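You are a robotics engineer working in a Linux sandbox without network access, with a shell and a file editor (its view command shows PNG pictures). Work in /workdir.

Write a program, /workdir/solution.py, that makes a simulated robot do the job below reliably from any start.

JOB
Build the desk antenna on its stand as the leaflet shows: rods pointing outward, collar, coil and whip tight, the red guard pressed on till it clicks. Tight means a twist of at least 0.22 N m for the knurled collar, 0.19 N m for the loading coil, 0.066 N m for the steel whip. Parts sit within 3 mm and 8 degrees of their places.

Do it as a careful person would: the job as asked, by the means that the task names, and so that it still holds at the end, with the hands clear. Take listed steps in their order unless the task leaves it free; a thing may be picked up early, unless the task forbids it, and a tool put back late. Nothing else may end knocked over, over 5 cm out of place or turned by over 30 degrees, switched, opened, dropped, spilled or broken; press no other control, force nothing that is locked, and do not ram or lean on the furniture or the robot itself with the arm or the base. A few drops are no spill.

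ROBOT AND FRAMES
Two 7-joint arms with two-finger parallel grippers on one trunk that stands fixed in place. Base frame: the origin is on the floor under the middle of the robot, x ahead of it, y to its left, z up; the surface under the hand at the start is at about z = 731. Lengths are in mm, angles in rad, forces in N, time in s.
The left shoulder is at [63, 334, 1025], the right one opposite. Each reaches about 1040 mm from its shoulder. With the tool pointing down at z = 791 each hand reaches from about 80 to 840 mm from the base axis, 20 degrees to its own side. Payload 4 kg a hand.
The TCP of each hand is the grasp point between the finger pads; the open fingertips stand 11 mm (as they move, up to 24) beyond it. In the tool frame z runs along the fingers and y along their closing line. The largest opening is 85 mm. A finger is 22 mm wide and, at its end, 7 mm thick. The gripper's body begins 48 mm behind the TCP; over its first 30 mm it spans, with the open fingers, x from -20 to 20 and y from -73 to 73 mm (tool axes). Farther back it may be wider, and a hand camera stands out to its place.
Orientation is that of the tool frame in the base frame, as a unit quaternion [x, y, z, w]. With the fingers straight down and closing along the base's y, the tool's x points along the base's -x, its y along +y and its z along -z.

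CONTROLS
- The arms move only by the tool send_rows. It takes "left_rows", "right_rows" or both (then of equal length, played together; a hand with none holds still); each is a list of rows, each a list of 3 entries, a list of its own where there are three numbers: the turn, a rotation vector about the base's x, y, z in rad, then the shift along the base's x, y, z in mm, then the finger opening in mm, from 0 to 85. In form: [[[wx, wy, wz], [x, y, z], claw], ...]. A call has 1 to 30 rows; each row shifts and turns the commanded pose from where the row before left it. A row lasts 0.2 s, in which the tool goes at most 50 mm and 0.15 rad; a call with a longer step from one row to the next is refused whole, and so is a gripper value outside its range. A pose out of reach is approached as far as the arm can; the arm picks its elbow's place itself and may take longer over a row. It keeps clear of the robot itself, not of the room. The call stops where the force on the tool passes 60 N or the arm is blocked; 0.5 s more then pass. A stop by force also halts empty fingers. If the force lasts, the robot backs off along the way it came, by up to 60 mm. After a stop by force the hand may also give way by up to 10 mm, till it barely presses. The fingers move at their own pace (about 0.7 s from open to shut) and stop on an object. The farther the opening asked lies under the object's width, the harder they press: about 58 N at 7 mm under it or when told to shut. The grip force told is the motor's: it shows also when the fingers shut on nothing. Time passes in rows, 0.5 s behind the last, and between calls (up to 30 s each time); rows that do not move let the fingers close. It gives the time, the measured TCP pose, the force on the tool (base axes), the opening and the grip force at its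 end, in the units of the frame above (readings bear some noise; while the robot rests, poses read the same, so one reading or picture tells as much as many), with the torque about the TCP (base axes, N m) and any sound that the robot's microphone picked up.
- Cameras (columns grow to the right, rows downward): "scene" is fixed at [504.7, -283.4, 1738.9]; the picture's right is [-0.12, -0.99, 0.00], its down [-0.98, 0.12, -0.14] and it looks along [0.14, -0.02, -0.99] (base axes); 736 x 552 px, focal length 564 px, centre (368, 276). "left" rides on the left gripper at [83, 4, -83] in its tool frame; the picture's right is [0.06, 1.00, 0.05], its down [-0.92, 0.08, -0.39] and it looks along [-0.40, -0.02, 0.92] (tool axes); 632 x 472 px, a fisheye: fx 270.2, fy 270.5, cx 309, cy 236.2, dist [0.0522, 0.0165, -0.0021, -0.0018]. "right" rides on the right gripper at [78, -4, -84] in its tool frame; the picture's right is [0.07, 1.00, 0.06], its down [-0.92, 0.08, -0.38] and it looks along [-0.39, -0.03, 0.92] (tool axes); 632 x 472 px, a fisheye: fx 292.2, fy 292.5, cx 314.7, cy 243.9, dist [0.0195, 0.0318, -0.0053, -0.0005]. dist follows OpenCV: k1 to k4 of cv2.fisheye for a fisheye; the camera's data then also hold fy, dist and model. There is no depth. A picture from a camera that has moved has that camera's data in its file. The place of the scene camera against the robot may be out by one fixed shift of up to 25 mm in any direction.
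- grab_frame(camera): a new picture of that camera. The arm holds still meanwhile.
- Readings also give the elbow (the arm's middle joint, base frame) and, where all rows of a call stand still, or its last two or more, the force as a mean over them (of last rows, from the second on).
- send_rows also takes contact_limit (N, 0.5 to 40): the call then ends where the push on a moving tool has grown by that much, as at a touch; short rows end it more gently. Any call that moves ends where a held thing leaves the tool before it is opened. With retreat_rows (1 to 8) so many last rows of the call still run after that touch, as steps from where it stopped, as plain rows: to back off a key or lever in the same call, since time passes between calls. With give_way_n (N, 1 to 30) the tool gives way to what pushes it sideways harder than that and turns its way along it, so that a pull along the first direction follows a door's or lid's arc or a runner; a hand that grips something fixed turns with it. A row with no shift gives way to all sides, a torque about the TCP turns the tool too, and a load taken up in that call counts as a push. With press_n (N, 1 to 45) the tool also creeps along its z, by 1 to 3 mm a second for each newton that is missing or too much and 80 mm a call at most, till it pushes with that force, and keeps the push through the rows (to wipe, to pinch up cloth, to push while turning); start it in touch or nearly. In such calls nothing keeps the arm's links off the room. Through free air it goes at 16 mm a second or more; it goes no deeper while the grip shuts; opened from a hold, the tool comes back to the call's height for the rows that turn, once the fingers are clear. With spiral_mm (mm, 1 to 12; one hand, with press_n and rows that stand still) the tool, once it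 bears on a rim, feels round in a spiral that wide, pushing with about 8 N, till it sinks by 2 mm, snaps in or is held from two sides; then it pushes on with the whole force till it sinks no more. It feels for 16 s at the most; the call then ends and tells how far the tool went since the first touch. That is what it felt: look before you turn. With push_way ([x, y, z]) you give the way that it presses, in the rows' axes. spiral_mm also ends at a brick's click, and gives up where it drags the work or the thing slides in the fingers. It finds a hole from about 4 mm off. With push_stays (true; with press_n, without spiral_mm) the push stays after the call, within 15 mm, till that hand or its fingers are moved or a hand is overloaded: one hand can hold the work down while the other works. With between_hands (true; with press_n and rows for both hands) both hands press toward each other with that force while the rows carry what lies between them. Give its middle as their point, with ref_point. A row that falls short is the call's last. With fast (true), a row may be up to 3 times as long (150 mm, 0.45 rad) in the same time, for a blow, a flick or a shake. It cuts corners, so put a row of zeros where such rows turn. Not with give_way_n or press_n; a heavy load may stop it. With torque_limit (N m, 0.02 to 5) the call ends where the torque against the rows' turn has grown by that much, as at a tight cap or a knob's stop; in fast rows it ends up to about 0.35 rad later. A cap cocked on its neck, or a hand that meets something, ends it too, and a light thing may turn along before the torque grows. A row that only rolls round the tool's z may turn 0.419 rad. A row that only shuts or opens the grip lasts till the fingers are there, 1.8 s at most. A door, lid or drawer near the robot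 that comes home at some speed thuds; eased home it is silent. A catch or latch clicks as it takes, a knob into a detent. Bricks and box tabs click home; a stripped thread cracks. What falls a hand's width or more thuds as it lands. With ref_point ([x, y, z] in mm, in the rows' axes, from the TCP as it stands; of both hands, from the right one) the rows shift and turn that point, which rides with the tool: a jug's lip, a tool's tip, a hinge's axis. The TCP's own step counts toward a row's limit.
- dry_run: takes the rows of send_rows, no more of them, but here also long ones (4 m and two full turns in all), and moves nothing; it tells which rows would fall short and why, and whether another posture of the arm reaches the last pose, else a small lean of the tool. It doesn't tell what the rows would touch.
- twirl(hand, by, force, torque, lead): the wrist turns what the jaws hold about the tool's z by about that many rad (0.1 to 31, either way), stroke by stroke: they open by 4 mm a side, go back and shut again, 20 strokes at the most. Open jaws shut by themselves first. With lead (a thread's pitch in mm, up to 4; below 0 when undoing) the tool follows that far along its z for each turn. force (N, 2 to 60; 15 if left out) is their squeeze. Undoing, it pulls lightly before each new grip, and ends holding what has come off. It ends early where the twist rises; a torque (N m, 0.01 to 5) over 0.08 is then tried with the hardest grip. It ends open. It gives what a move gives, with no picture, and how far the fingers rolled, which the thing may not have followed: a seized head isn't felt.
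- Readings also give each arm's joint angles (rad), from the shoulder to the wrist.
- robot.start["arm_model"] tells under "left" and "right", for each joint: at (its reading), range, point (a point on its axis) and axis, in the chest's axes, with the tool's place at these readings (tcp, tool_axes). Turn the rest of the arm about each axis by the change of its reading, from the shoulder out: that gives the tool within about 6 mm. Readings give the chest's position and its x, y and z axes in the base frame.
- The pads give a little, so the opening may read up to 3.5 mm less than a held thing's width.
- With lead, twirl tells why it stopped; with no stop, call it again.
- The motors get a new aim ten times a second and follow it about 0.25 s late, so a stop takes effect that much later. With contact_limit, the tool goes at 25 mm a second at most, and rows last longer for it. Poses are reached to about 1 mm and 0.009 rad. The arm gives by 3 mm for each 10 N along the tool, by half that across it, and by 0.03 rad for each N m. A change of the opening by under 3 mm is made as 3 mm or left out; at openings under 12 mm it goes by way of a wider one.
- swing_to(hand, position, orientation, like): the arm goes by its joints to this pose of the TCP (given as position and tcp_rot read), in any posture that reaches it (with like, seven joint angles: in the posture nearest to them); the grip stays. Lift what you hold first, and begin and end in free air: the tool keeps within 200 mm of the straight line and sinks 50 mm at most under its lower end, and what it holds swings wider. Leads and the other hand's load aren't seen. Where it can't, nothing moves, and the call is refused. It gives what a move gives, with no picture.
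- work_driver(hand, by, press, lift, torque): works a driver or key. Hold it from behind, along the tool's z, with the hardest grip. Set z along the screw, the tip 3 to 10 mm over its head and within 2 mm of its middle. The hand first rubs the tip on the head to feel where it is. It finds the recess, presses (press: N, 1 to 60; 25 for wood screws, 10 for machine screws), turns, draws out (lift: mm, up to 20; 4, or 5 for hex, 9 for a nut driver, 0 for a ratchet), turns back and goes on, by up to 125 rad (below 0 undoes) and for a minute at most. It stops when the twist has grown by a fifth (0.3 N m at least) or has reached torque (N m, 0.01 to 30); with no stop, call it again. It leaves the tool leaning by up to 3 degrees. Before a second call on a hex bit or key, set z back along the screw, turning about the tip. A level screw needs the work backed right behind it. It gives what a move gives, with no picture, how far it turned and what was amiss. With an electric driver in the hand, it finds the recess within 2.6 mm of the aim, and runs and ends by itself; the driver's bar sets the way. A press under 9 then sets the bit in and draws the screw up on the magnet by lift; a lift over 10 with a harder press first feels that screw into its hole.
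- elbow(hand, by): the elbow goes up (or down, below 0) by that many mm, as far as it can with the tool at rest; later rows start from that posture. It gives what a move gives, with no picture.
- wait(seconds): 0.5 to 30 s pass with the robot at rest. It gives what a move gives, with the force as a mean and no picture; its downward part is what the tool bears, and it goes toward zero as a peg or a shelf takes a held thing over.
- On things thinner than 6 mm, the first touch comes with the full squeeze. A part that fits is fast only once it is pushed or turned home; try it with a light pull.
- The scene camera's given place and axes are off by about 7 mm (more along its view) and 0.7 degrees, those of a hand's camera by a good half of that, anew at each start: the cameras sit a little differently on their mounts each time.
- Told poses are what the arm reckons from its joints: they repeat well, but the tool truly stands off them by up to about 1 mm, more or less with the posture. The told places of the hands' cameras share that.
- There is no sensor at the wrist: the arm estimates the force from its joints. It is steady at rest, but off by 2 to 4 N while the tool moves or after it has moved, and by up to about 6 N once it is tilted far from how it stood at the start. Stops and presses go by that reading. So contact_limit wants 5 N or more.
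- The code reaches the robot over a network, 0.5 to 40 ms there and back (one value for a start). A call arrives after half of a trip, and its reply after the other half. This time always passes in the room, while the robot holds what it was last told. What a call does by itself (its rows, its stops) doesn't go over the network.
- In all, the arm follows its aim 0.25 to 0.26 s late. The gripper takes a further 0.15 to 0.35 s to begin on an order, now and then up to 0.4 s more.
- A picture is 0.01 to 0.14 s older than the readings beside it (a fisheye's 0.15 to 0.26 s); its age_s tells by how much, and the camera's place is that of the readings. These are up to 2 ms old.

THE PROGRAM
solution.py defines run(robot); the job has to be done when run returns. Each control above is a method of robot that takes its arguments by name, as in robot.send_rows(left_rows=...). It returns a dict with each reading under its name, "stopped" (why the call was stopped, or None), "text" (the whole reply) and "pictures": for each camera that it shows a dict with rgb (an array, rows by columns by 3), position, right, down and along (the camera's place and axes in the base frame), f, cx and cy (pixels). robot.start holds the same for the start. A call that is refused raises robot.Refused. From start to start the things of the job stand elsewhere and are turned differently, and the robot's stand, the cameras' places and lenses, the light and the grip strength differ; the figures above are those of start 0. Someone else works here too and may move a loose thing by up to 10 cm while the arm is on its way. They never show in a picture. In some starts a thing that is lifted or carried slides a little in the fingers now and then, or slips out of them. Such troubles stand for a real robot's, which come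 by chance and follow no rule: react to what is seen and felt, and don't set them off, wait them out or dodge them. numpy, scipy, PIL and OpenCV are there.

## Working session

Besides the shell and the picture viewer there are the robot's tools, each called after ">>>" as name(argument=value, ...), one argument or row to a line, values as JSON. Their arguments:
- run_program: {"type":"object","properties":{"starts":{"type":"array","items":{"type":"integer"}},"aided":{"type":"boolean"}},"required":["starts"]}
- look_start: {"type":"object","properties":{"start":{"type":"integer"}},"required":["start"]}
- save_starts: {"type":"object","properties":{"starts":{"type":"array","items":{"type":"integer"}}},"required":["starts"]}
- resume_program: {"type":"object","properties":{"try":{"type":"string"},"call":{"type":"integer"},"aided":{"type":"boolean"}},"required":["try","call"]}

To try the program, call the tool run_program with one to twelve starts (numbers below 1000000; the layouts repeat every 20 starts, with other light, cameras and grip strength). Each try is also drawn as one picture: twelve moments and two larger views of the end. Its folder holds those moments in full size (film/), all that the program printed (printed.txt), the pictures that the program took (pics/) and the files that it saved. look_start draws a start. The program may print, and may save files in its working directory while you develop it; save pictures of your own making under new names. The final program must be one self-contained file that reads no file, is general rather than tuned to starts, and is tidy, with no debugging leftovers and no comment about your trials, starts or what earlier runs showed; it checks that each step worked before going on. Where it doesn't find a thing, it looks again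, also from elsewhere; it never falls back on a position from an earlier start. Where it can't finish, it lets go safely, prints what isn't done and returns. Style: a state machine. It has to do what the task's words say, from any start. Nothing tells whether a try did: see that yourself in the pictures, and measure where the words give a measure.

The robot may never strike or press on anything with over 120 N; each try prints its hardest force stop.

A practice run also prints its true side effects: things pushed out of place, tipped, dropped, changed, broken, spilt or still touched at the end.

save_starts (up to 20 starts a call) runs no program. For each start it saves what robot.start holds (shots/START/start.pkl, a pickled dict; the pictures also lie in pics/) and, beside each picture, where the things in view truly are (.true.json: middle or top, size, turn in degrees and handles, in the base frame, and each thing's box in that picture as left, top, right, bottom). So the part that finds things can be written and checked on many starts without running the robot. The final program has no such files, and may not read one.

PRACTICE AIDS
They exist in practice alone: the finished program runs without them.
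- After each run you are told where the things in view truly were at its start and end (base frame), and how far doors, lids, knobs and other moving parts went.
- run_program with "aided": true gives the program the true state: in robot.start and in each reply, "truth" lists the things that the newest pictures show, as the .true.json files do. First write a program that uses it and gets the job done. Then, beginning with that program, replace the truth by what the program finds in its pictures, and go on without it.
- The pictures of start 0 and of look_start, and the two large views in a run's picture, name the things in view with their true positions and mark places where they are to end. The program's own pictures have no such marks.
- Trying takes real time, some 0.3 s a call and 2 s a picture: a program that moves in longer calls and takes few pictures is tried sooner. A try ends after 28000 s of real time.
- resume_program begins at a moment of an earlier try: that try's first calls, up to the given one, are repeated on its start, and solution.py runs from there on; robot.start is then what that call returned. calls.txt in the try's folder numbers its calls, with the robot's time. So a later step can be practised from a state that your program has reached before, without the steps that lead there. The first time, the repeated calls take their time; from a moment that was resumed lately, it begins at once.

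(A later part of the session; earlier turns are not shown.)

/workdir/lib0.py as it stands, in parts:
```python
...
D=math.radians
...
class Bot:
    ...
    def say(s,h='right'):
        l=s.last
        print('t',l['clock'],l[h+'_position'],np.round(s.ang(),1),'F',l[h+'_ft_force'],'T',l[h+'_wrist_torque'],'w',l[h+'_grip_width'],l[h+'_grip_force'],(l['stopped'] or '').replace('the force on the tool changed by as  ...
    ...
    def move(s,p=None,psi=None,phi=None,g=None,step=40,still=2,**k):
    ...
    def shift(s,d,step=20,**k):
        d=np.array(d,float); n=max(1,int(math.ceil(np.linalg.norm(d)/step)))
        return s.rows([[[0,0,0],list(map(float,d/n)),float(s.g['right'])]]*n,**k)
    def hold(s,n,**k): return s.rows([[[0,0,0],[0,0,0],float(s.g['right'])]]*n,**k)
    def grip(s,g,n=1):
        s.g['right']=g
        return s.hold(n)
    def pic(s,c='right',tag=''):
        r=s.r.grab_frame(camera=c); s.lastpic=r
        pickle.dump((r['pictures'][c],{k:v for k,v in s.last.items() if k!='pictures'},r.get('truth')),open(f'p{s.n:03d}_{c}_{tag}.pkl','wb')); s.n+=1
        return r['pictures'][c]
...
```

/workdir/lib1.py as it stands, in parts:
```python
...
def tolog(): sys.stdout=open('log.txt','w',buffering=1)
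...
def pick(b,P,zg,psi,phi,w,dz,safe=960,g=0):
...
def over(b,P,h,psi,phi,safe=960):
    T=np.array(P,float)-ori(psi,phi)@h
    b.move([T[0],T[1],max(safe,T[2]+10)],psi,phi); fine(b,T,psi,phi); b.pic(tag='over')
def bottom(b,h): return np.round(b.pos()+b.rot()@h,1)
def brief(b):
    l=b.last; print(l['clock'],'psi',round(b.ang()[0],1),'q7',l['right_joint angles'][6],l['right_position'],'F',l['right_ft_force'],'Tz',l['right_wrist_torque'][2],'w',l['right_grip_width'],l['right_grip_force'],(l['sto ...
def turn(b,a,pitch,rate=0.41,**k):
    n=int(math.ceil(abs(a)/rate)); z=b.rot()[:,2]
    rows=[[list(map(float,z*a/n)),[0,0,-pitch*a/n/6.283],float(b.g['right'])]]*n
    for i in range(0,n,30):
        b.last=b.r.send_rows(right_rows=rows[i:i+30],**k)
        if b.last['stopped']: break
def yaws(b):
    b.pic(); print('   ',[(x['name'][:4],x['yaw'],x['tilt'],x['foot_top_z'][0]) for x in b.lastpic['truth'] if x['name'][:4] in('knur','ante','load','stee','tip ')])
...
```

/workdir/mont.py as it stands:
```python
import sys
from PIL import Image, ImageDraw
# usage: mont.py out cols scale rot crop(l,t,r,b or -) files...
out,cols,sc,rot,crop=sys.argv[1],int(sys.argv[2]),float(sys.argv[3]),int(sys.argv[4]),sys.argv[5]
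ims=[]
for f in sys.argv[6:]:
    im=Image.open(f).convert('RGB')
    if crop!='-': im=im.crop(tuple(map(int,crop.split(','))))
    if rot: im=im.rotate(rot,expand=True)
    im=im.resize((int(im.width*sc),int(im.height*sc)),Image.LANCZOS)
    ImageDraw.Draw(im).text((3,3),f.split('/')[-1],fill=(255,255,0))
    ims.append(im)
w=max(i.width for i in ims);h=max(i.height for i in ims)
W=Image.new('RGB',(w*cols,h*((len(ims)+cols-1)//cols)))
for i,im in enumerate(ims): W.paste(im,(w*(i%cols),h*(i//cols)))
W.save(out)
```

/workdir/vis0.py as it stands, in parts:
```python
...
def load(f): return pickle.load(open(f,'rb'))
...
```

View /workdir/v/a1.png

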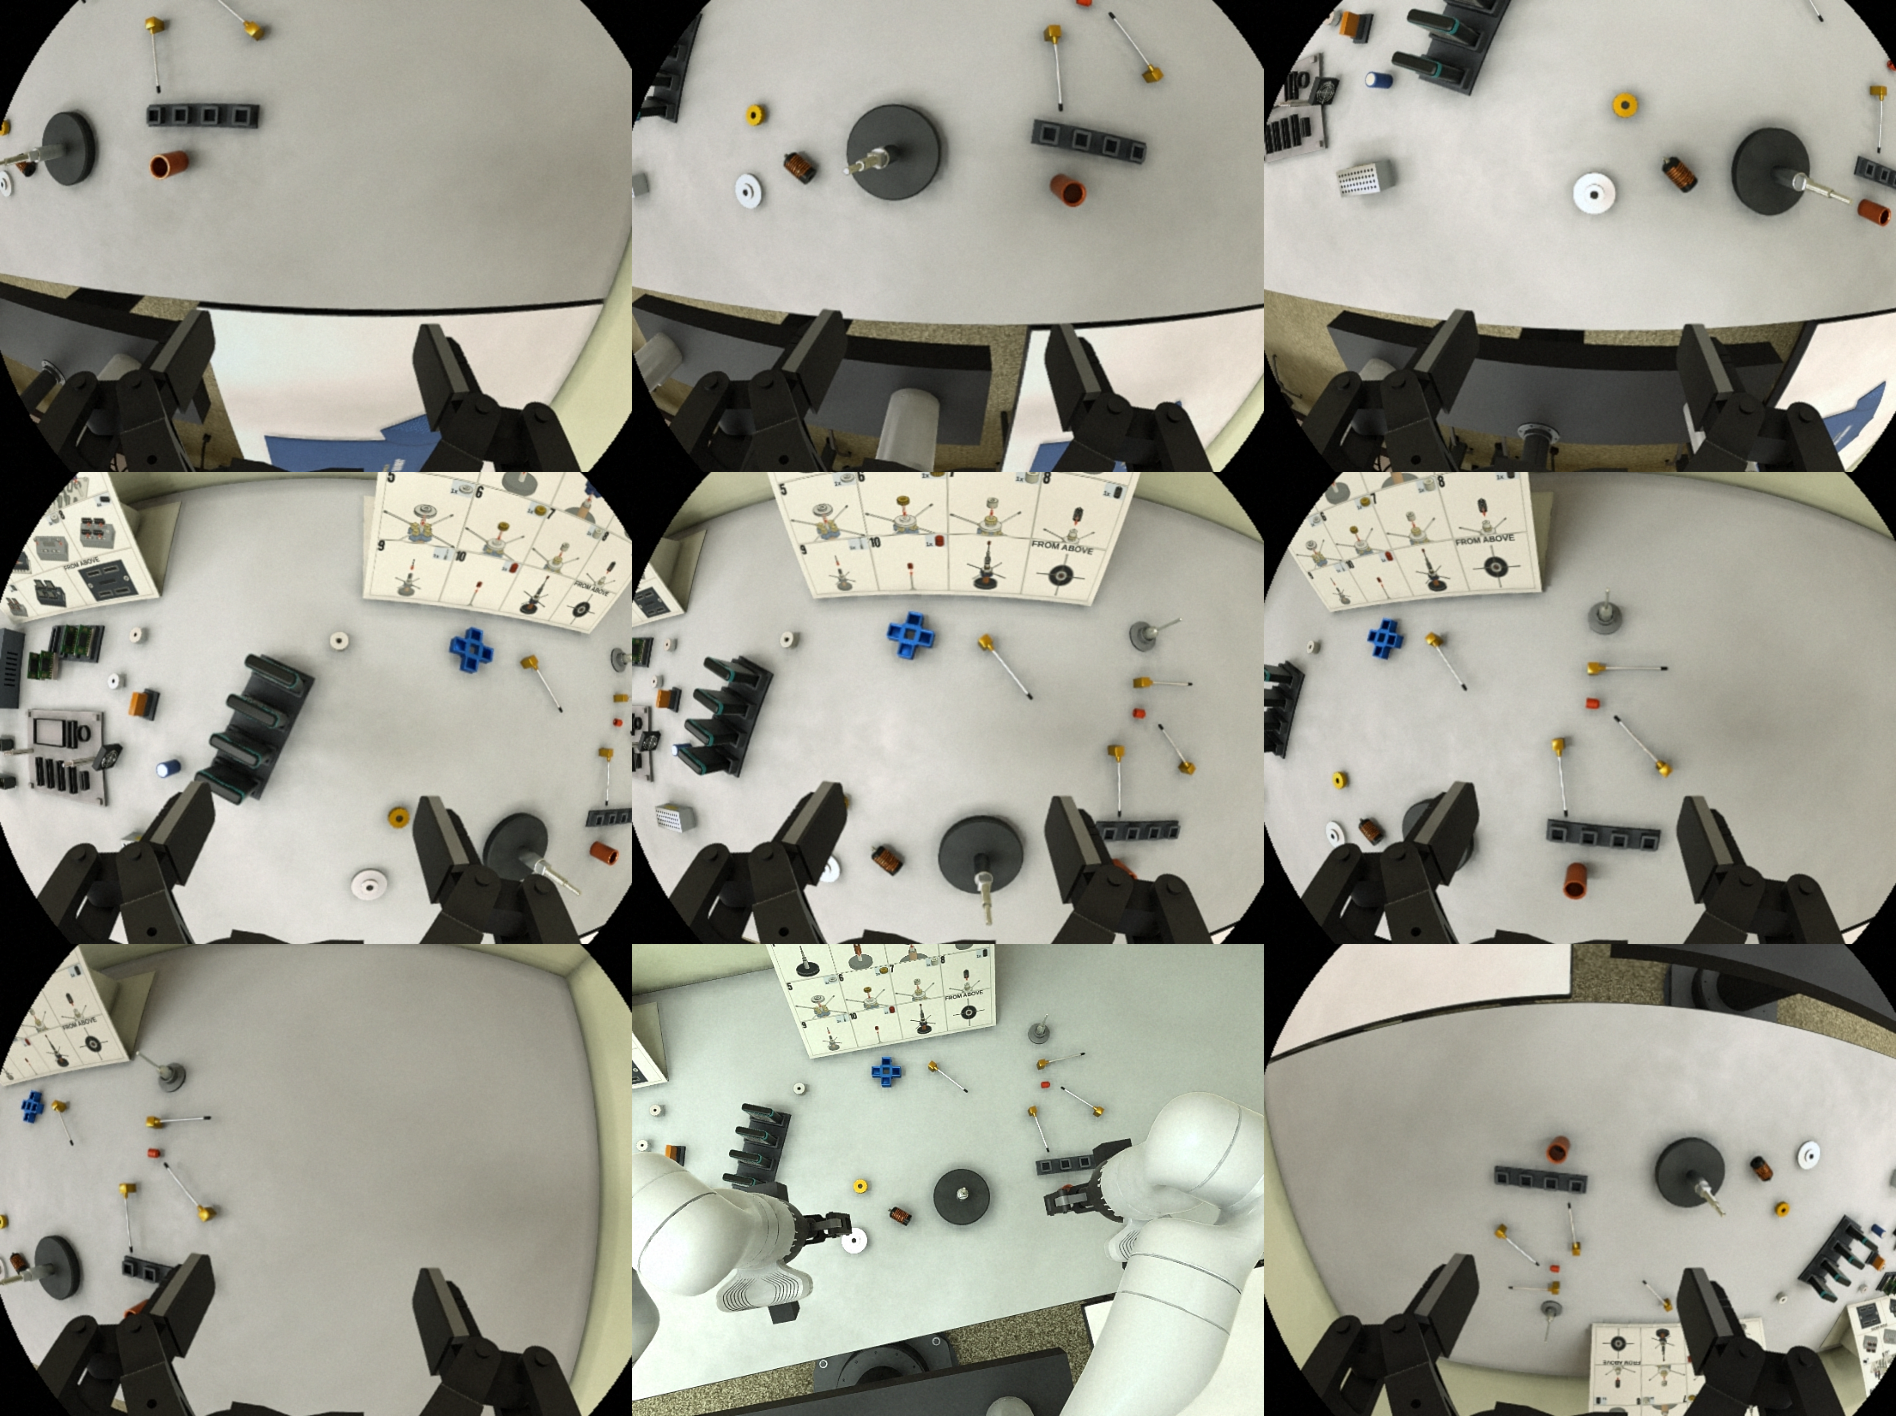

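```bash
cd /workdir && ls runs && sed -n '/^def run/,$p' runs/010_start10/solution.py && cat runs/010_start10/log.txt | cut -c1-220 | tail -50 && tail -32 runs/010_start10/calls.txt | cut -c1-150
```

```text
002_start0
003_start0
004_start10
005_start10
006_start10
007_start10
008_start10
009_start10
010_start10
011_start1
011_start15
011_start2
011_start3
011_start4
011_start9
def run(robot):
    tolog(); b=Bot(robot); b.v=False; t0=time.time()
    Z=737; S=np.array([464.3,-380,Z*1.])
    t=tq(b,5); b.grip(0); tq(b,3)
    for i in range(8):
        turn(b,0.05,1.5)
        if tq(b,2)-t>0.45: break
    b.grip(40); tq(b,4); yaws(b)
    b.shift([0,0,80])
    print('INS',time.time()-t0)
    h=pick(b,[501,-211,Z],3,0,0,24,tip(24),safe=940)
    over(b,S+[0,0,165],h,0,0,940)
    b.shift([0,0,-40],contact_limit=8); print(bottom(b,h)-S)
    if bottom(b,h)[2]-Z>150:
        b.hold(3,press_n=10,spiral_mm=3); print(bottom(b,h)-S)
    b.grip(36); b.shift([0,0,50])
    print('COIL',time.time()-t0)
    u=np.array([math.cos(D(-54)),math.sin(D(-54)),0])
    C=np.array([687,-196,750.])
    R=ori(-54,-35); T=C-R@[0,0,17]
    b.move([T[0],T[1],940],-54,-35,g=44); fine(b,T,-54,-35); b.grip(0)
    h=b.rot().T@(C-u*25.3-b.pos()); h[1]=0
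    b.shift([0,0,60])
    P=np.array([600,-180,Z])
    over(b,P+[0,0,8],h,-10,55,830); b.shift([0,0,-14],contact_limit=6); print(bottom(b,h)-P)
    b.grip(44); b.shift([0,0,60])
    h=pick(b,P+[-.3,.5,0],12,0,0,26,tip(26),safe=830); b.shift([0,0,130])
    over(b,S+[0,0,165],h,140,0)
    b.shift([0,0,-20],contact_limit=8); print(bottom(b,h)-S)
    b.hold(4,press_n=6); print(bottom(b,h)-S)
    turn(b,5,1.0,torque_limit=0.2); brief(b); yaws(b)
    for i in range(9):
        stroke(b,26,23,1.0,0.41 if i<2 else 0.2,0.18); yaws(b)
        if b.last['stopped']: break
    print(time.time()-t0)
    b.grip(33); t=tq(b,4); b.grip(0)
    for j in range(10):
        turn(b,0.06,1); v=tq(b,2)
        yaws(b)
        if v-t>0.45: break
    b.grip(36); yaws(b)
    b.shift([0,0,80])
    print('WHIP',time.time()-t0)
    h=pick(b,[601,-654,743],34,0,0,5,24,safe=1000); b.shift([0,0,20])
    over(b,S+[0,0,207],h,140,0,1020)
    b.shift([0,0,-16],contact_limit=6); print(bottom(b,h)-S); yaws(b)
    if bottom(b,h)[2]-Z>200:
        b.hold(3,press_n=8,spiral_mm=3); print(bottom(b,h)-S)
    b.hold(4,press_n=5); print(bottom(b,h)-S); yaws(b)
    turn(b,5,0.8,torque_limit=0.2); brief(b); yaws(b)
    for i in range(3):
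        r=b.call('twirl',hand='right',by=31,force=20,torque=0.1,lead=0.8); yaws(b)
        if r['stopped']: break
    print(time.time()-t0)
    t=tq(b,6); turn(b,b.last['right_joint angles'][6]-1.5,0); tq(b,6); b.grip(0); tq(b,6)
    for j in range(10):
        turn(b,0.1,0.8); brief(b); v=tq(b,4)
        yaws(b)
    b.grip(20); b.shift([0,0,90])
    print('GUARD',time.time()-t0)
    u=np.array([math.cos(D(124)),math.sin(D(124)),0])
    C=np.array([586,-360,744.]); b.move([650,-360,1090],0,0); b.pic(); b.pic('scene')
    [('ante', 147.0, 0, 737.0), ('knur', -95.0, 0, 856.0), ('load', -111.0, 0, 891.0), ('stee', -133.0, 0, 743.0), ('tip ', 124.0, 90, 737.0)]
WHIP 170.14498853683472
t 641.4 [601.1, -653.4, 801.2] [ 0.  -0.1] F [-0.4, 1.1, -1.1] T [0.04, 0.0, 0.11] w 20.7 0.1  
t 643.0 [601.4, -653.5, 802.5] [0. 0.] F [-0.5, 0.4, 1.7] T [0.09, -0.01, 0.11] w 4.4 76.4  
t 649.5 [500.7, -454.4, 1020.3] [102.2  -0.5] F [-1.1, 0.5, -0.8] T [0.1, -0.2, 0.05] w 0.0 64.7 stopped in row 14 (right hand): the held thing left the tool; the commanded pose is now the measured one {'heard': 'thud'}
t 652.9 [464.0, -380.1, 987.8] [140.    0.2] F [0.7, 1.3, -0.1] T [-0.04, 0.09, 0.1] w 0.0 64.8  
[ -0.2  -0.3 191.3]
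    [('ante', 147.0, 0, 737.0), ('knur', -95.0, 0, 856.0), ('load', -111.0, 0, 891.0), ('stee', -14.0, 70, 734.0), ('tip ', 124.0, 90, 737.0)]
t 654.3 [464.5, -380.0, 979.6] [140.    0.3] F [0.5, 1.3, -0.3] T [0.03, 0.08, 0.11] w 0.0 64.3  
[  0.3  -0.1 183.1]
    [('ante', 147.0, 0, 737.0), ('knur', -95.0, 0, 856.0), ('load', -111.0, 0, 891.0), ('stee', -14.0, 70, 734.0), ('tip ', 124.0, 90, 737.0)]
659.0 psi -146.8 q7 -1.56 [463.7, -380.1, 979.8] F [0.6, 0.3, -1.0] Tz 0.12 w 0.0 65.1  
    [('ante', 147.0, 0, 737.0), ('knur', -95.0, 0, 856.0), ('load', -111.0, 0, 891.0), ('stee', -14.0, 70, 734.0), ('tip ', 124.0, 90, 737.0)]
twirl {'hand': 'right', 'by': 31, 'force': 20, 'torque': 0.1, 'lead': 0.8} t 661.1 [463.5, -380.0, 979.5] [-146.5   -0.1] F [0.8, 0.4, -0.7] T [0.12, 0.1, 0.15] w 0.0 64.8 the jaws are shut, and hold nothing {'fingers ro
    [('ante', 147.0, 0, 737.0), ('knur', -95.0, 0, 856.0), ('load', -111.0, 0, 891.0), ('stee', -14.0, 70, 734.0), ('tip ', 124.0, 90, 737.0)]
197.67169308662415
   tq -146.5 [0.15, 0.17, 0.18, 0.16, 0.15, 0.15] 0.16 
   tq 28.5 [0.18, 0.2, 0.19, 0.17, 0.19, 0.18] 0.185 
   tq 28.5 [0.17, 0.17, 0.17, 0.19, 0.15, 0.18] 0.172 
681.0 psi 23.1 q7 0.298 [463.5, -379.9, 979.0] F [1.4, 0.7, 0.7] Tz 0.02 w 0.0 64.4  
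   tq 23.2 [0.02, 0.03, 0.02, 0.01] 0.02 
    [('ante', 147.0, 0, 737.0), ('knur', -95.0, 0, 856.0), ('load', -111.0, 0, 891.0), ('stee', -14.0, 70, 734.0), ('tip ', 124.0, 90, 737.0)]
684.9 psi 17.2 q7 0.202 [464.1, -379.1, 978.9] F [1.1, 0.4, -0.2] Tz 0.22 w 0.0 65.2  
   tq 17.2 [0.22, 0.22, 0.21, 0.24] 0.222 
    [('ante', 147.0, 0, 737.0), ('knur', -95.0, 0, 856.0), ('load', -111.0, 0, 891.0), ('stee', -14.0, 70, 734.0), ('tip ', 124.0, 90, 737.0)]
688.8 psi 11.5 q7 0.117 [464.1, -380.3, 979.7] F [1.1, 0.6, -1.2] Tz 0.02 w 0.0 65.0  
   tq 11.5 [0.02, 0.05, 0.06, 0.03] 0.04 
    [('ante', 147.0, 0, 737.0), ('knur', -95.0, 0, 856.0), ('load', -111.0, 0, 891.0), ('stee', -14.0, 70, 734.0), ('tip ', 124.0, 90, 737.0)]
692.7 psi 5.8 q7 0.03 [464.1, -379.4, 979.1] F [0.5, 0.6, -0.1] Tz 0.12 w 0.0 65.0  
   tq 6.0 [0.12, 0.13, 0.11, 0.13] 0.122 
    [('ante', 147.0, 0, 737.0), ('knur', -95.0, 0, 856.0), ('load', -111.0, 0, 891.0), ('stee', -14.0, 70, 734.0), ('tip ', 124.0, 90, 737.0)]
696.6 psi 0.2 q7 -0.058 [463.8, -379.4, 979.0] F [0.8, 0.7, -0.5] Tz 0.11 w 0.0 64.5  
   tq 0.2 [0.11, 0.09, 0.09, 0.11] 0.1 
    [('ante', 147.0, 0, 737.0), ('knur', -95.0, 0, 856.0), ('load', -111.0, 0, 891.0), ('stee', -14.0, 70, 734.0), ('tip ', 124.0, 90, 737.0)]
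700.6 psi -5.5 q7 -0.152 [463.7, -379.7, 979.2] F [-0.2, 1.1, -0.4] Tz 0.17 w 0.0 64.9  
   tq -5.5 [0.17, 0.15, 0.17, 0.16] 0.162 
    [('ante', 147.0, 0, 737.0), ('knur', -95.0, 0, 856.0), ('load', -111.0, 0, 891.0), ('stee', -14.0, 70, 734.0), ('tip ', 124.0, 90, 737.0)]
704.5 psi -11.3 q7 -0.241 [463.9, -380.3, 979.1] F [0.3, 0.4, 0.3] Tz 0.11 w 0.0 65.1  
   tq -11.3 [0.11, 0.12, 0.11, 0.14] 0.12 
    [('ante', 147.0, 0, 737.0), ('knur', -95.0, 0, 856.0), ('load', -111.0, 0, 891.0), ('stee', -14.0, 70, 734.0), ('tip ', 124.0, 90, 737.0)]
708.4 psi -17.4 q7 -0.333 [463.9, -380.1, 979.0] F [-0.6, 1.2, 1.0] Tz 0.14 w 0.0 64.8  
   tq -17.1 [0.14, 0.16, 0.16, 0.14] 0.15 
    [('ante', 147.0, 0, 737.0), ('knur', -95.0, 0, 856.0), ('load', -111.0, 0, 891.0), ('stee', -14.0, 70, 734.0), ('tip ', 124.0, 90, 737.0)]
712.3 psi -22.8 q7 -0.419 [464.0, -380.2, 978.9] F [-0.2, 0.8, 0.3] Tz 0.16 w 0.0 64.2  
   tq -22.7 [0.16, 0.17, 0.16, 0.16] 0.162 
    [('ante', 147.0, 0, 737.0), ('knur', -95.0, 0, 856.0), ('load', -111.0, 0, 891.0), ('stee', -14.0, 70, 734.0), ('tip ', 124.0, 90, 737.0)]
716.2 psi -28.5 q7 -0.517 [464.5, -379.9, 979.0] F [1.3, 0.2, 1.1] Tz 0.13 w 0.0 64.6  
   tq -28.4 [0.13, 0.12, 0.15, 0.13] 0.132 
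    [('ante', 147.0, 0, 737.0), ('knur', -95.0, 0, 856.0), ('load', -111.0, 0, 891.0), ('stee', -14.0, 70, 734.0), ('tip ', 124.0, 90, 737.0)]
GUARD 240.9255793094635
439 699.8 s wait
440 699.8 s grab_frame
441 700.6 s send_rows
442 701.6 s wait
443 702.6 s wait
444 703.7 s wait
445 703.7 s grab_frame
446 704.5 s send_rows
447 705.5 s wait
448 706.6 s wait
449 707.6 s wait
450 707.6 s grab_frame
451 708.4 s send_rows
452 709.4 s wait
453 710.5 s wait
454 711.5 s wait
455 711.5 s grab_frame
456 712.3 s send_rows
457 713.4 s wait
458 714.4 s wait
459 715.4 s wait
460 715.5 s grab_frame
461 716.2 s send_rows
462 717.3 s wait
463 718.3 s wait
464 719.4 s wait
465 719.4 s grab_frame
466 720.8 s send_rows
467 722.3 s send_rows
468 724.3 s send_rows
469 724.3 s grab_frame
470 724.4 s grab_frame
```

```bash
cd /workdir && grep -n "def tq" -A6 runs/010_start10/solution.py; sed -n '1,/^WHIP/p' runs/010_start10/log.txt | sed -e "s/('stee.*//" -e "s/('ante', 147.0, 0, 737.0), //" | cut -c1-150 ; grep -n -E " (63[0-9]|64[0-9])\.[0-9] s" runs/010_start10/calls.txt
```

```text
99:def tq(b,n):
100-    v=[b.last['right_wrist_torque'][2]]
101-    for i in range(n-1):
102-        b.last=b.r.wait(seconds=0.5); v.append(b.last['right_wrist_torque'][2])
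103-    print('   tq',round(b.ang()[0],1),v,round(np.mean(v),3),[(k,v) for k,v in b.last.items() if 'sound' in k or 'heard' in k] or ''); return np.mean(v)
104-def run(robot):
105-    tolog(); b=Bot(robot); b.v=False; t0=time.time()
   tq -127.7 [0.15, 0.16, 0.14, 0.13, 0.12] 0.14 
   tq -127.6 [0.1, 0.35, 0.24] 0.23 
   tq -129.9 [0.55, 0.28] 0.415 
   tq -133.0 [0.67, 0.38] 0.525 
   tq -135.8 [0.69, 0.49] 0.59 
   tq -138.4 [0.76, 0.61] 0.685 
   tq -138.9 [0.13, 0.14, 0.14, 0.13] 0.135 
    [('knur', -95.0, 0, 856.0), ('load', -54.0, 90, 737.0), 
INS 31.464565753936768
t 521.8 [502.0, -210.5, 763.4] [-0.2 -0.2] F [1.5, 1.2, -0.4] T [-0.08, 0.11, 0.07] w 39.6 0.1  
t 523.2 [501.1, -211.0, 763.5] [ 0.2 -0.2] F [0.6, 1.1, 0.2] T [0.01, 0.0, 0.06] w 23.7 81.2  
t 535.8 [464.1, -380.0, 896.3] [ 0.2 -0.1] F [0.2, 0.0, 0.5] T [0.13, 0.14, 0.13] w 23.7 80.7 stopped in row 2 (right hand): CONTACT 
[ -0.2   0.2 132.8]
COIL 54.73105502128601
t 558.4 [586.6, -177.7, 771.8] [-10.1  55.1] F [3.2, -1.1, -0.6] T [0.16, 0.14, 0.17] w 25.5 81.2 stopped in row 1 (right hand): CONTACT 
[ 0.8 -0.2 -0.1]
t 570.7 [599.8, -179.5, 772.6] [-0.2 -0.3] F [0.6, 0.4, 0.3] T [0.09, 0.17, 0.26] w 43.7 0.1  
t 572.1 [599.7, -179.5, 772.8] [-0.2 -0.3] F [0.5, 0.5, 0.5] T [0.09, 0.15, 0.26] w 25.2 81.0  
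t 587.0 [464.9, -379.6, 931.3] [140.1  -0. ] F [-0.6, 0.6, -0.2] T [0.08, -0.01, 0.17] w 25.2 80.8 stopped in row 1 (right hand): CONTACT 
[  0.6   0.6 158.5]
t 588.3 [464.8, -379.8, 931.1] [140.1   0. ] F [-2.0, 0.4, 5.5] T [0.06, 0.02, 0.17] w 25.2 80.9  
[  0.4   0.4 158.3]
593.0 psi -146.4 q7 -1.522 [464.3, -379.7, 927.1] F [-3.2, 0.8, -1.3] Tz 0.12 w 25.2 80.5  
    [('knur', -95.0, 0, 856.0), ('load', 24.0, 0, 891.0), 
602.5 psi -9.6 q7 -0.182 [464.5, -380.5, 927.1] F [0.4, 1.7, -1.8] Tz 0.17 w 25.5 16.3 stopped in row 5 (right hand): the torque grew by the amount as
    [('knur', -95.0, 0, 856.0), ('load', -77.0, 0, 891.0), 
119.75235795974731
   tq -9.6 [0.2, 0.18, 0.19, 0.19] 0.19 
   tq -13.0 [0.16, 0.16] 0.16 
    [('knur', -95.0, 0, 856.0), ('load', -80.0, 0, 891.0), 
   tq -16.7 [0.17, 0.16] 0.165 
    [('knur', -95.0, 0, 856.0), ('load', -84.0, 0, 891.0), 
   tq -20.2 [0.22, 0.23] 0.225 
    [('knur', -95.0, 0, 856.0), ('load', -87.0, 0, 891.0), 
   tq -23.4 [0.32, 0.31] 0.315 
    [('knur', -95.0, 0, 856.0), ('load', -90.0, 0, 891.0), 
   tq -26.9 [0.24, 0.22] 0.23 
    [('knur', -95.0, 0, 856.0), ('load', -94.0, 0, 891.0), 
   tq -30.4 [0.21, 0.22] 0.215 
    [('knur', -95.0, 0, 856.0), ('load', -97.0, 0, 891.0), 
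   tq -33.6 [0.16, 0.12] 0.14 
    [('knur', -95.0, 0, 856.0), ('load', -101.0, 0, 891.0), 
   tq -37.0 [0.16, 0.17] 0.165 
    [('knur', -95.0, 0, 856.0), ('load', -104.0, 0, 891.0), 
   tq -40.4 [0.24, 0.22] 0.23 
    [('knur', -95.0, 0, 856.0), ('load', -107.0, 0, 891.0), 
   tq -43.9 [0.16, 0.18] 0.17 
    [('knur', -95.0, 0, 856.0), ('load', -111.0, 0, 891.0), 
    [('knur', -95.0, 0, 856.0), ('load', -111.0, 0, 891.0), 
WHIP 170.14498853683472
372:372 630.4 s send_rows
373:373 633.0 s send_rows
374:374 634.7 s send_rows
375:375 634.8 s grab_frame
376:376 636.1 s send_rows
377:377 636.9 s send_rows
378:378 637.6 s send_rows
379:379 638.4 s send_rows
380:380 639.1 s send_rows
381:381 639.9 s send_rows
382:382 640.6 s send_rows
383:383 641.4 s send_rows
384:384 643.0 s send_rows
385:385 643.0 s grab_frame
386:386 645.6 s send_rows
387:387 646.3 s send_rows
388:388 649.5 s send_rows
```

```bash
cd /workdir && cat > exp.py <<'E'
def tq(b,n):
    v=[b.last['right_wrist_torque'][2]]
    for i in range(n-1):
        b.last=b.r.wait(seconds=0.5); v.append(b.last['right_wrist_torque'][2])
    return v
def st(b,w,g,pitch,a=5.2,rate=0.41):
    turn(b,b.last['right_joint angles'][6]-2.6,0); b.grip(g); turn(b,a,pitch,rate); brief(b); v=tq(b,2); b.grip(w+7); o=tq(b,3)
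    print('   twist',np.round(np.array(v)-np.mean(o),3),end=''); yaws(b); return v[0]-np.mean(o)
def run(robot):
    tolog(); b=Bot(robot); b.v=False; t0=time.time()
    Z=737; S=np.array([464.3,-380,Z*1.])
    r=robot.dry_run(right_rows=[[[0,0,0],[100,0,0],40],[[0,0,0],[600,0,0],40],[[0,0,0],[-700,0,0],40],[[0,0,3],[0,0,0],40],[[0,0,3],[0,0,0],40]]); print({k:v for k,v in r.items() if k not in('pictures','truth')})
    r=robot.dry_run(right_rows=[[[0,0,0],[100,0,0],40]]); print({k:v for k,v in r.items() if k not in('pictures','truth')})
    b.shift([0,0,-80])
    for i in range(7):
        if st(b,26,23,1.0)>0.12: break
    st(b,26,23,0,1.0); st(b,26,22,0,0.5,0.1)
    b.grip(36); b.shift([0,0,80])
    print('WHIP',time.time()-t0)
    h=pick(b,[601,-654,743],38,0,0,5,24,safe=1000); b.shift([0,0,20])
    over(b,S+[0,0,207],h,140,0,1020); b.say()
    if b.last['right_grip_width']<2: return
    b.shift([0,0,-16],contact_limit=6); print(bottom(b,h)-S); yaws(b)
    if bottom(b,h)[2]-Z>200:
        b.hold(3,press_n=8,spiral_mm=3); print(bottom(b,h)-S)
    b.hold(4,press_n=5); print(bottom(b,h)-S); yaws(b)
    turn(b,5,0.8); brief(b); yaws(b); b.grip(12)
    for i in range(10):
        if st(b,5,2,0.8)>0.05: break
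    st(b,5,2,0,1.0);st(b,5,1,0,1.0);st(b,5,0.5,0,1.0)
    print(bottom(b,h)-S)
    b.grip(20); b.shift([0,0,90])
    print('GUARD',time.time()-t0)
    u=np.array([math.cos(D(124)),math.sin(D(124)),0])
    C=np.array([586,-360,744.]); b.move([600,-360,1090],0,0); b.pic(); b.pic('scene')
E
cat lib0.py lib1.py exp.py > solution.py
```

```text
(no output)
```

>>> resume_program(
  try="010_start10",
  call=370,
  aided=true,
)

```text
start 10: the program ran to its end; ended at 790 s after 97 calls; force stops 1, the hardest at 74 N; side effects: none; picture: runs/012_start10/film.png
truly, at the start (base frame, mm): antenna stand middle [464.0, -380.0, 817.0], turned 147.0 degrees; copper sleeve middle [428.0, -472.0, 763.0], turned -37.0 degrees; cross hub middle [581.0, -433.0, 746.0], turned -23.0 degrees; radial rod middle [683.0, -310.0, 750.0], turned -109.0 degrees; radial rod middle [628.0, -548.0, 750.0], turned -20.0 degrees; radial rod middle [711.0, -425.0, 750.0], turned 136.0 degrees; radial rod middle [515.0, -725.0, 750.0], turned -167.0 degrees; clamp disc middle [440.0, -37.0, 744.0], turned 148.0 degrees; insulator middle [501.0, -211.0, 746.0], turned -37.0 degrees; knurled collar middle [543.0, -195.0, 744.0], turned 121.0 degrees; loading coil middle [687.0, -196.0, 750.0], turned -54.0 degrees; steel whip middle [601.0, -654.0, 789.0], turned -133.0 degrees; tip guard middle [586.0, -360.0, 744.0], turned 124.0 degrees; training pack middle [624.0, 5.0, 783.0], turned -54.0 degrees; radial holder middle [483.0, -607.0, 746.0], turned -91.0 degrees; power supply middle [482.0, 181.0, 754.0], turned -148.0 degrees
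truly, at the end (base frame, mm): antenna stand middle [461.0, -392.0, 817.0], turned 125.0 degrees; copper sleeve middle [461.0, -392.0, 785.0], turned -68.0 degrees; cross hub middle [460.0, -392.0, 821.0], turned -56.0 degrees; radial rod middle [405.0, -429.0, 829.0], turned -146.0 degrees; radial rod middle [497.0, -447.0, 829.0], turned -56.0 degrees; radial rod middle [423.0, -337.0, 829.0], turned 124.0 degrees; radial rod middle [516.0, -355.0, 829.0], turned 34.0 degrees; clamp disc middle [462.0, -392.0, 849.0], turned 123.0 degrees; insulator middle [461.0, -393.0, 879.0], turned -47.0 degrees; knurled collar middle [461.0, -392.0, 863.0], turned -120.0 degrees; loading coil middle [461.0, -392.0, 913.0], turned 67.0 degrees; steel whip middle [552.0, -477.0, 745.0], turned -4.0 degrees; tip guard middle [586.0, -360.0, 744.0], turned 124.0 degrees; radial holder middle [483.0, -607.0, 746.0], turned -91.0 degrees; power supply middle [482.0, 181.0, 754.0], turned -148.0 degrees; cooling fan middle [601.0, 228.0, 757.0], turned -117.0 degrees
```

```bash
cd /workdir && sed -e "s/, ('tip .*//" runs/012_start10/log.txt | cut -c1-900 | head -70; cat runs/012_start10/calls.txt | sed -n '368,470p' | awk '{printf "%s:%s:%s ", $1,$2,substr($4,1,4)}'
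```

```text
{'stopped': None, 'text': 'right hand would fall short: row 1, 2, 3 (row 1: joint 6, 7 at its end (1 is at the shoulder); short by 31.0 mm and 0.0 rad; another posture of the arm reaches the last pose)', 'right hand would fall short': 'row 1, 2, 3 (row 1: joint 6, 7 at its end (1 is at the shoulder); short by 31.0 mm and 0.0 rad; another posture of the arm reaches the last pose)'}
{'stopped': None, 'text': 'right hand would fall short: row 1 (row 1: joint 6, 7 at its end (1 is at the shoulder); short by 31.0 mm and 0.0 rad; another posture of the arm reaches the last pose)', 'right hand would fall short': 'row 1 (row 1: joint 6, 7 at its end (1 is at the shoulder); short by 31.0 mm and 0.0 rad; another posture of the arm reaches the last pose)'}
t 632.9 [467.1, -381.1, 892.9] [-242.   -1.] F [-0.6, 1.6, 5.0] T [-0.06, -0.04, 0.21] w 35.5 0.0 stopped in row 4 (right hand): the force on the tool passed its limit at 74 N (the readings are from after the stop); the commanded pose is now the measured one {'stops so far': '1, the hardest at 74 N'}
643.1 psi -220.8 q7 -2.616 [465.7, -379.3, 894.1] F [-2.6, 7.1, 6.7] Tz 0.1 w 25.5 17.3  
   twist [-0.037 -0.047]    [('ante', 146.0, 0, 737.0), ('knur', -96.0, 0, 856.0), ('load', -17.0, 0, 890.0), ('stee', -133.0, 0, 743.0)
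657.4 psi -219.6 q7 -2.574 [468.3, -380.3, 894.2] F [3.1, 5.5, 8.6] Tz 0.13 w 25.2 16.7  
   twist [0.023 0.033]    [('ante', 142.0, 0, 737.0), ('knur', -100.0, 0, 856.0), ('load', -65.0, 0, 890.0), ('stee', -133.0, 0, 743.0)
672.9 psi -220.7 q7 -2.606 [469.1, -380.9, 894.3] F [4.2, 2.2, 10.6] Tz 0.18 w 25.2 15.6  
   twist [0.067 0.037]    [('ante', 142.0, 0, 737.0), ('knur', -101.0, 0, 856.0), ('load', -124.0, 0, 890.0), ('stee', -133.0, 0, 743.0)
688.9 psi -220.3 q7 -2.616 [469.6, -381.6, 894.4] F [1.3, 1.5, -1.9] Tz 0.12 w 25.2 14.2 stopped in row 13 (right hand): the held thing left the tool; the commanded pose is now th 
   twist [0.007 0.027]    [('ante', 142.0, 0, 737.0), ('knur', -102.0, 0, 856.0), ('load', -169.0, 0, 890.0), ('stee', -133.0, 0, 743.0)
702.9 psi -220.0 q7 -2.576 [468.9, -380.1, 895.4] F [-7.3, 2.7, 1.6] Tz 0.11 w 24.8 13.5  
   twist [0.02 0.01]    [('ante', 142.0, 0, 737.0), ('knur', -102.0, 0, 856.0), ('load', -119.0, 0, 889.0), ('stee', -133.0, 0, 743.0)
718.4 psi -220.1 q7 -2.58 [467.7, -379.4, 894.2] F [-3.7, 7.8, 8.6] Tz 0.14 w 25.2 14.2  
   twist [0.077 0.067]    [('ante', 142.0, 0, 737.0), ('knur', -103.0, 0, 856.0), ('load', -56.0, 0, 888.0), ('stee', -133.0, 0, 743.0)
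734.1 psi -220.5 q7 -2.599 [470.9, -382.3, 894.1] F [3.6, 1.6, 1.6] Tz 0.13 w 25.2 15.7 stopped in row 13 (right hand): the held thing left the tool; the commanded pose is now th 
   twist [-0.003  0.007]    [('ante', 136.0, 0, 737.0), ('knur', -110.0, 0, 856.0), ('load', 101.0, 0, 888.0), ('stee', -133.0, 0, 743.0)
745.6 psi 20.1 q7 0.009 [469.7, -386.7, 897.0] F [-1.5, -8.1, 7.0] Tz 0.37 w 26.6 24.0  
   twist [0.313 0.323]    [('ante', 124.0, 0, 737.0), ('knur', -122.0, 0, 856.0), ('load', 65.0, 0, 888.0), ('stee', -133.0, 0, 743.0)
756.4 psi 138.3 q7 1.555 [467.3, -381.0, 896.9] F [-8.7, 3.0, 5.4] Tz 0.06 w 22.9 2.5  
   twist [0.083 0.073]    [('ante', 124.0, 7, 736.0), ('knur', -122.0, 7, 859.0), ('load', 65.0, 7, 891.0), ('stee', -133.0, 0, 743.0)
WHIP 351.554758310318
t 778.7 [600.5, -653.6, 805.2] [0.  0.2] F [1.1, 0.1, 0.1] T [0.09, 0.14, 0.28] w 20.7 0.2  {'stops so far': '1, the hardest at 74 N'}
t 780.1 [601.3, -654.3, 805.1] [0.  0.2] F [0.9, 0.5, 0.1] T [0.05, 0.17, 0.19] w 4.4 76.3  {'stops so far': '1, the hardest at 74 N'}
t 785.9 [532.4, -516.6, 1021.0] [70.2 -0.1] F [1.2, 0.9, 0.1] T [0.08, 0.17, 0.09] w 0.0 64.7 stopped in row 10 (right hand): the held thing left the tool; the commanded pose is now the measured one {'heard': 'thud', 'stops so far': '1, the hardest at 74 N'}
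t 789.6 [463.7, -379.5, 1006.8] [140.   -0.1] F [-0.1, 0.3, -0.2] T [0.18, 0.08, 0.04] w 0.0 64.7  {'stops so far': '1, the hardest at 74 N'}
368:630.0:grab 369:631.1:send 370:631.1:grab 371:631.2:dry_ 372:631.2:dry_ 373:632.9:send 374:637.5:send 375:638.9:send 376:643.1:send 377:644.1:wait 378:645.5:send 379:646.5:wait 380:647.6:wait 381:647.6:grab 382:651.9:send 383:653.1:send 384:657.4:send 385:658.4:wait 386:660.4:send 387:661.4:wait 388:662.5:wait 389:662.5:grab 390:666.9:send 391:668.0:send 392:672.9:send 393:674.0:wait 394:676.0:send 395:677.1:wait 396:678.1:wait 397:678.1:grab 398:682.4:send 399:684.1:send 400:688.9:send 401:689.9:wait 402:691.1:send 403:692.1:wait 404:693.2:wait 405:693.2:grab 406:697.5:send 407:698.6:send 408:702.9:send 409:703.9:wait 410:705.9:send 411:706.9:wait 412:708.0:wait 413:708.0:grab 414:712.3:send 415:713.7:send 416:718.4:send 417:719.5:wait 418:721.5:send 419:722.5:wait 420:723.5:wait 421:723.6:grab 422:727.9:send 423:729.4:send 424:734.1:send 425:735.1:wait 426:736.7:send 427:737.8:wait 428:738.8:wait 429:738.8:grab 430:743.1:send 431:744.5:send 432:745.6:send 433:746.7:wait 434:748.7:send 435:749.8:wait 436:750.8:wait 437:750.8:grab 438:753.5:send 439:754.9:send 440:756.4:send 441:757.5:wait 442:759.2:send 443:760.2:wait 444:761.2:wait 445:761.3:grab 446:763.0:send 447:764.4:send 448:765.5:send 449:770.3:send 450:772.0:send 451:772.1:grab 452:773.4:send 453:774.2:send 454:774.9:send 455:775.7:send 456:776.4:send 457:777.2:send 458:777.9:send 459:778.7:send 460:780.1:send 461:780.1:grab 462:782.7:send 463:783.4:send 464:785.9:send 465:788.9:send 466:789.6:send 467:789.6:grab 
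```

```bash
cd /workdir
python3 mont.py v/a2.png 5 0.52 0 - $(for i in $(seq 0 19); do echo shots/$i/pics/000_scene.png; done) && python3 - <<'E'
import json,numpy as np
for s in range(20):
    seen={}
    for c in ['scene','left','right']:
        for t in json.load(open(f'shots/{s}/pics/000_{c}.true.json'))['things']: seen[(t['name'],tuple(t['centre']))]=t
    st=[t for t in seen.values() if 'stand' in t['name']][0]; sc=(st['foot_top_z'][1]-st['foot_top_z'][0])/161; Z=st['foot_top_z'][0]
    d=np.hypot(st['centre'][0]-61,st['centre'][1]+335); w=Z+sc*(204+37)+24+309.5-1025
    print(s,st['centre'][:2],round(sc,2),Z,int(d),int(np.hypot(d,w)),end=' | ')
E
```

```text
0 [607.0, -20.0] 1.06 731.0 630 696 | 1 [686.0, -423.0] 1.07 741.0 631 702 | 2 [497.0, -319.0] 0.94 730.0 436 511 | 3 [658.0, -255.0] 0.96 743.0 602 665 | 4 [740.0, -297.0] 1.02 729.0 680 736 | 5 [674.0, -459.0] 0.94 740.0 625 683 | 6 [562.0, -307.0] 0.96 742.0 501 575 | 7 [734.0, -236.0] 0.94 745.0 680 735 | 8 [710.0, -550.0] 0.93 742.0 683 736 | 9 [463.0, -427.0] 0.96 737.0 412 496 | 10 [464.0, -380.0] 0.99 737.0 405 495 | 11 [679.0, -483.0] 1.07 741.0 635 705 | 12 [602.0, -389.0] 0.98 735.0 543 611 | 13 [482.0, -269.0] 0.96 737.0 426 508 | 14 [656.0, -274.0] 0.98 726.0 598 656 | 15 [676.0, -398.0] 1.03 740.0 618 685 | 16 [616.0, -303.0] 1.07 744.0 555 637 | 17 [667.0, -349.0] 0.98 743.0 606 670 | 18 [733.0, -341.0] 1.04 745.0 672 737 | 19 [701.0, -430.0] 1.01 738.0 647 708 | 
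```

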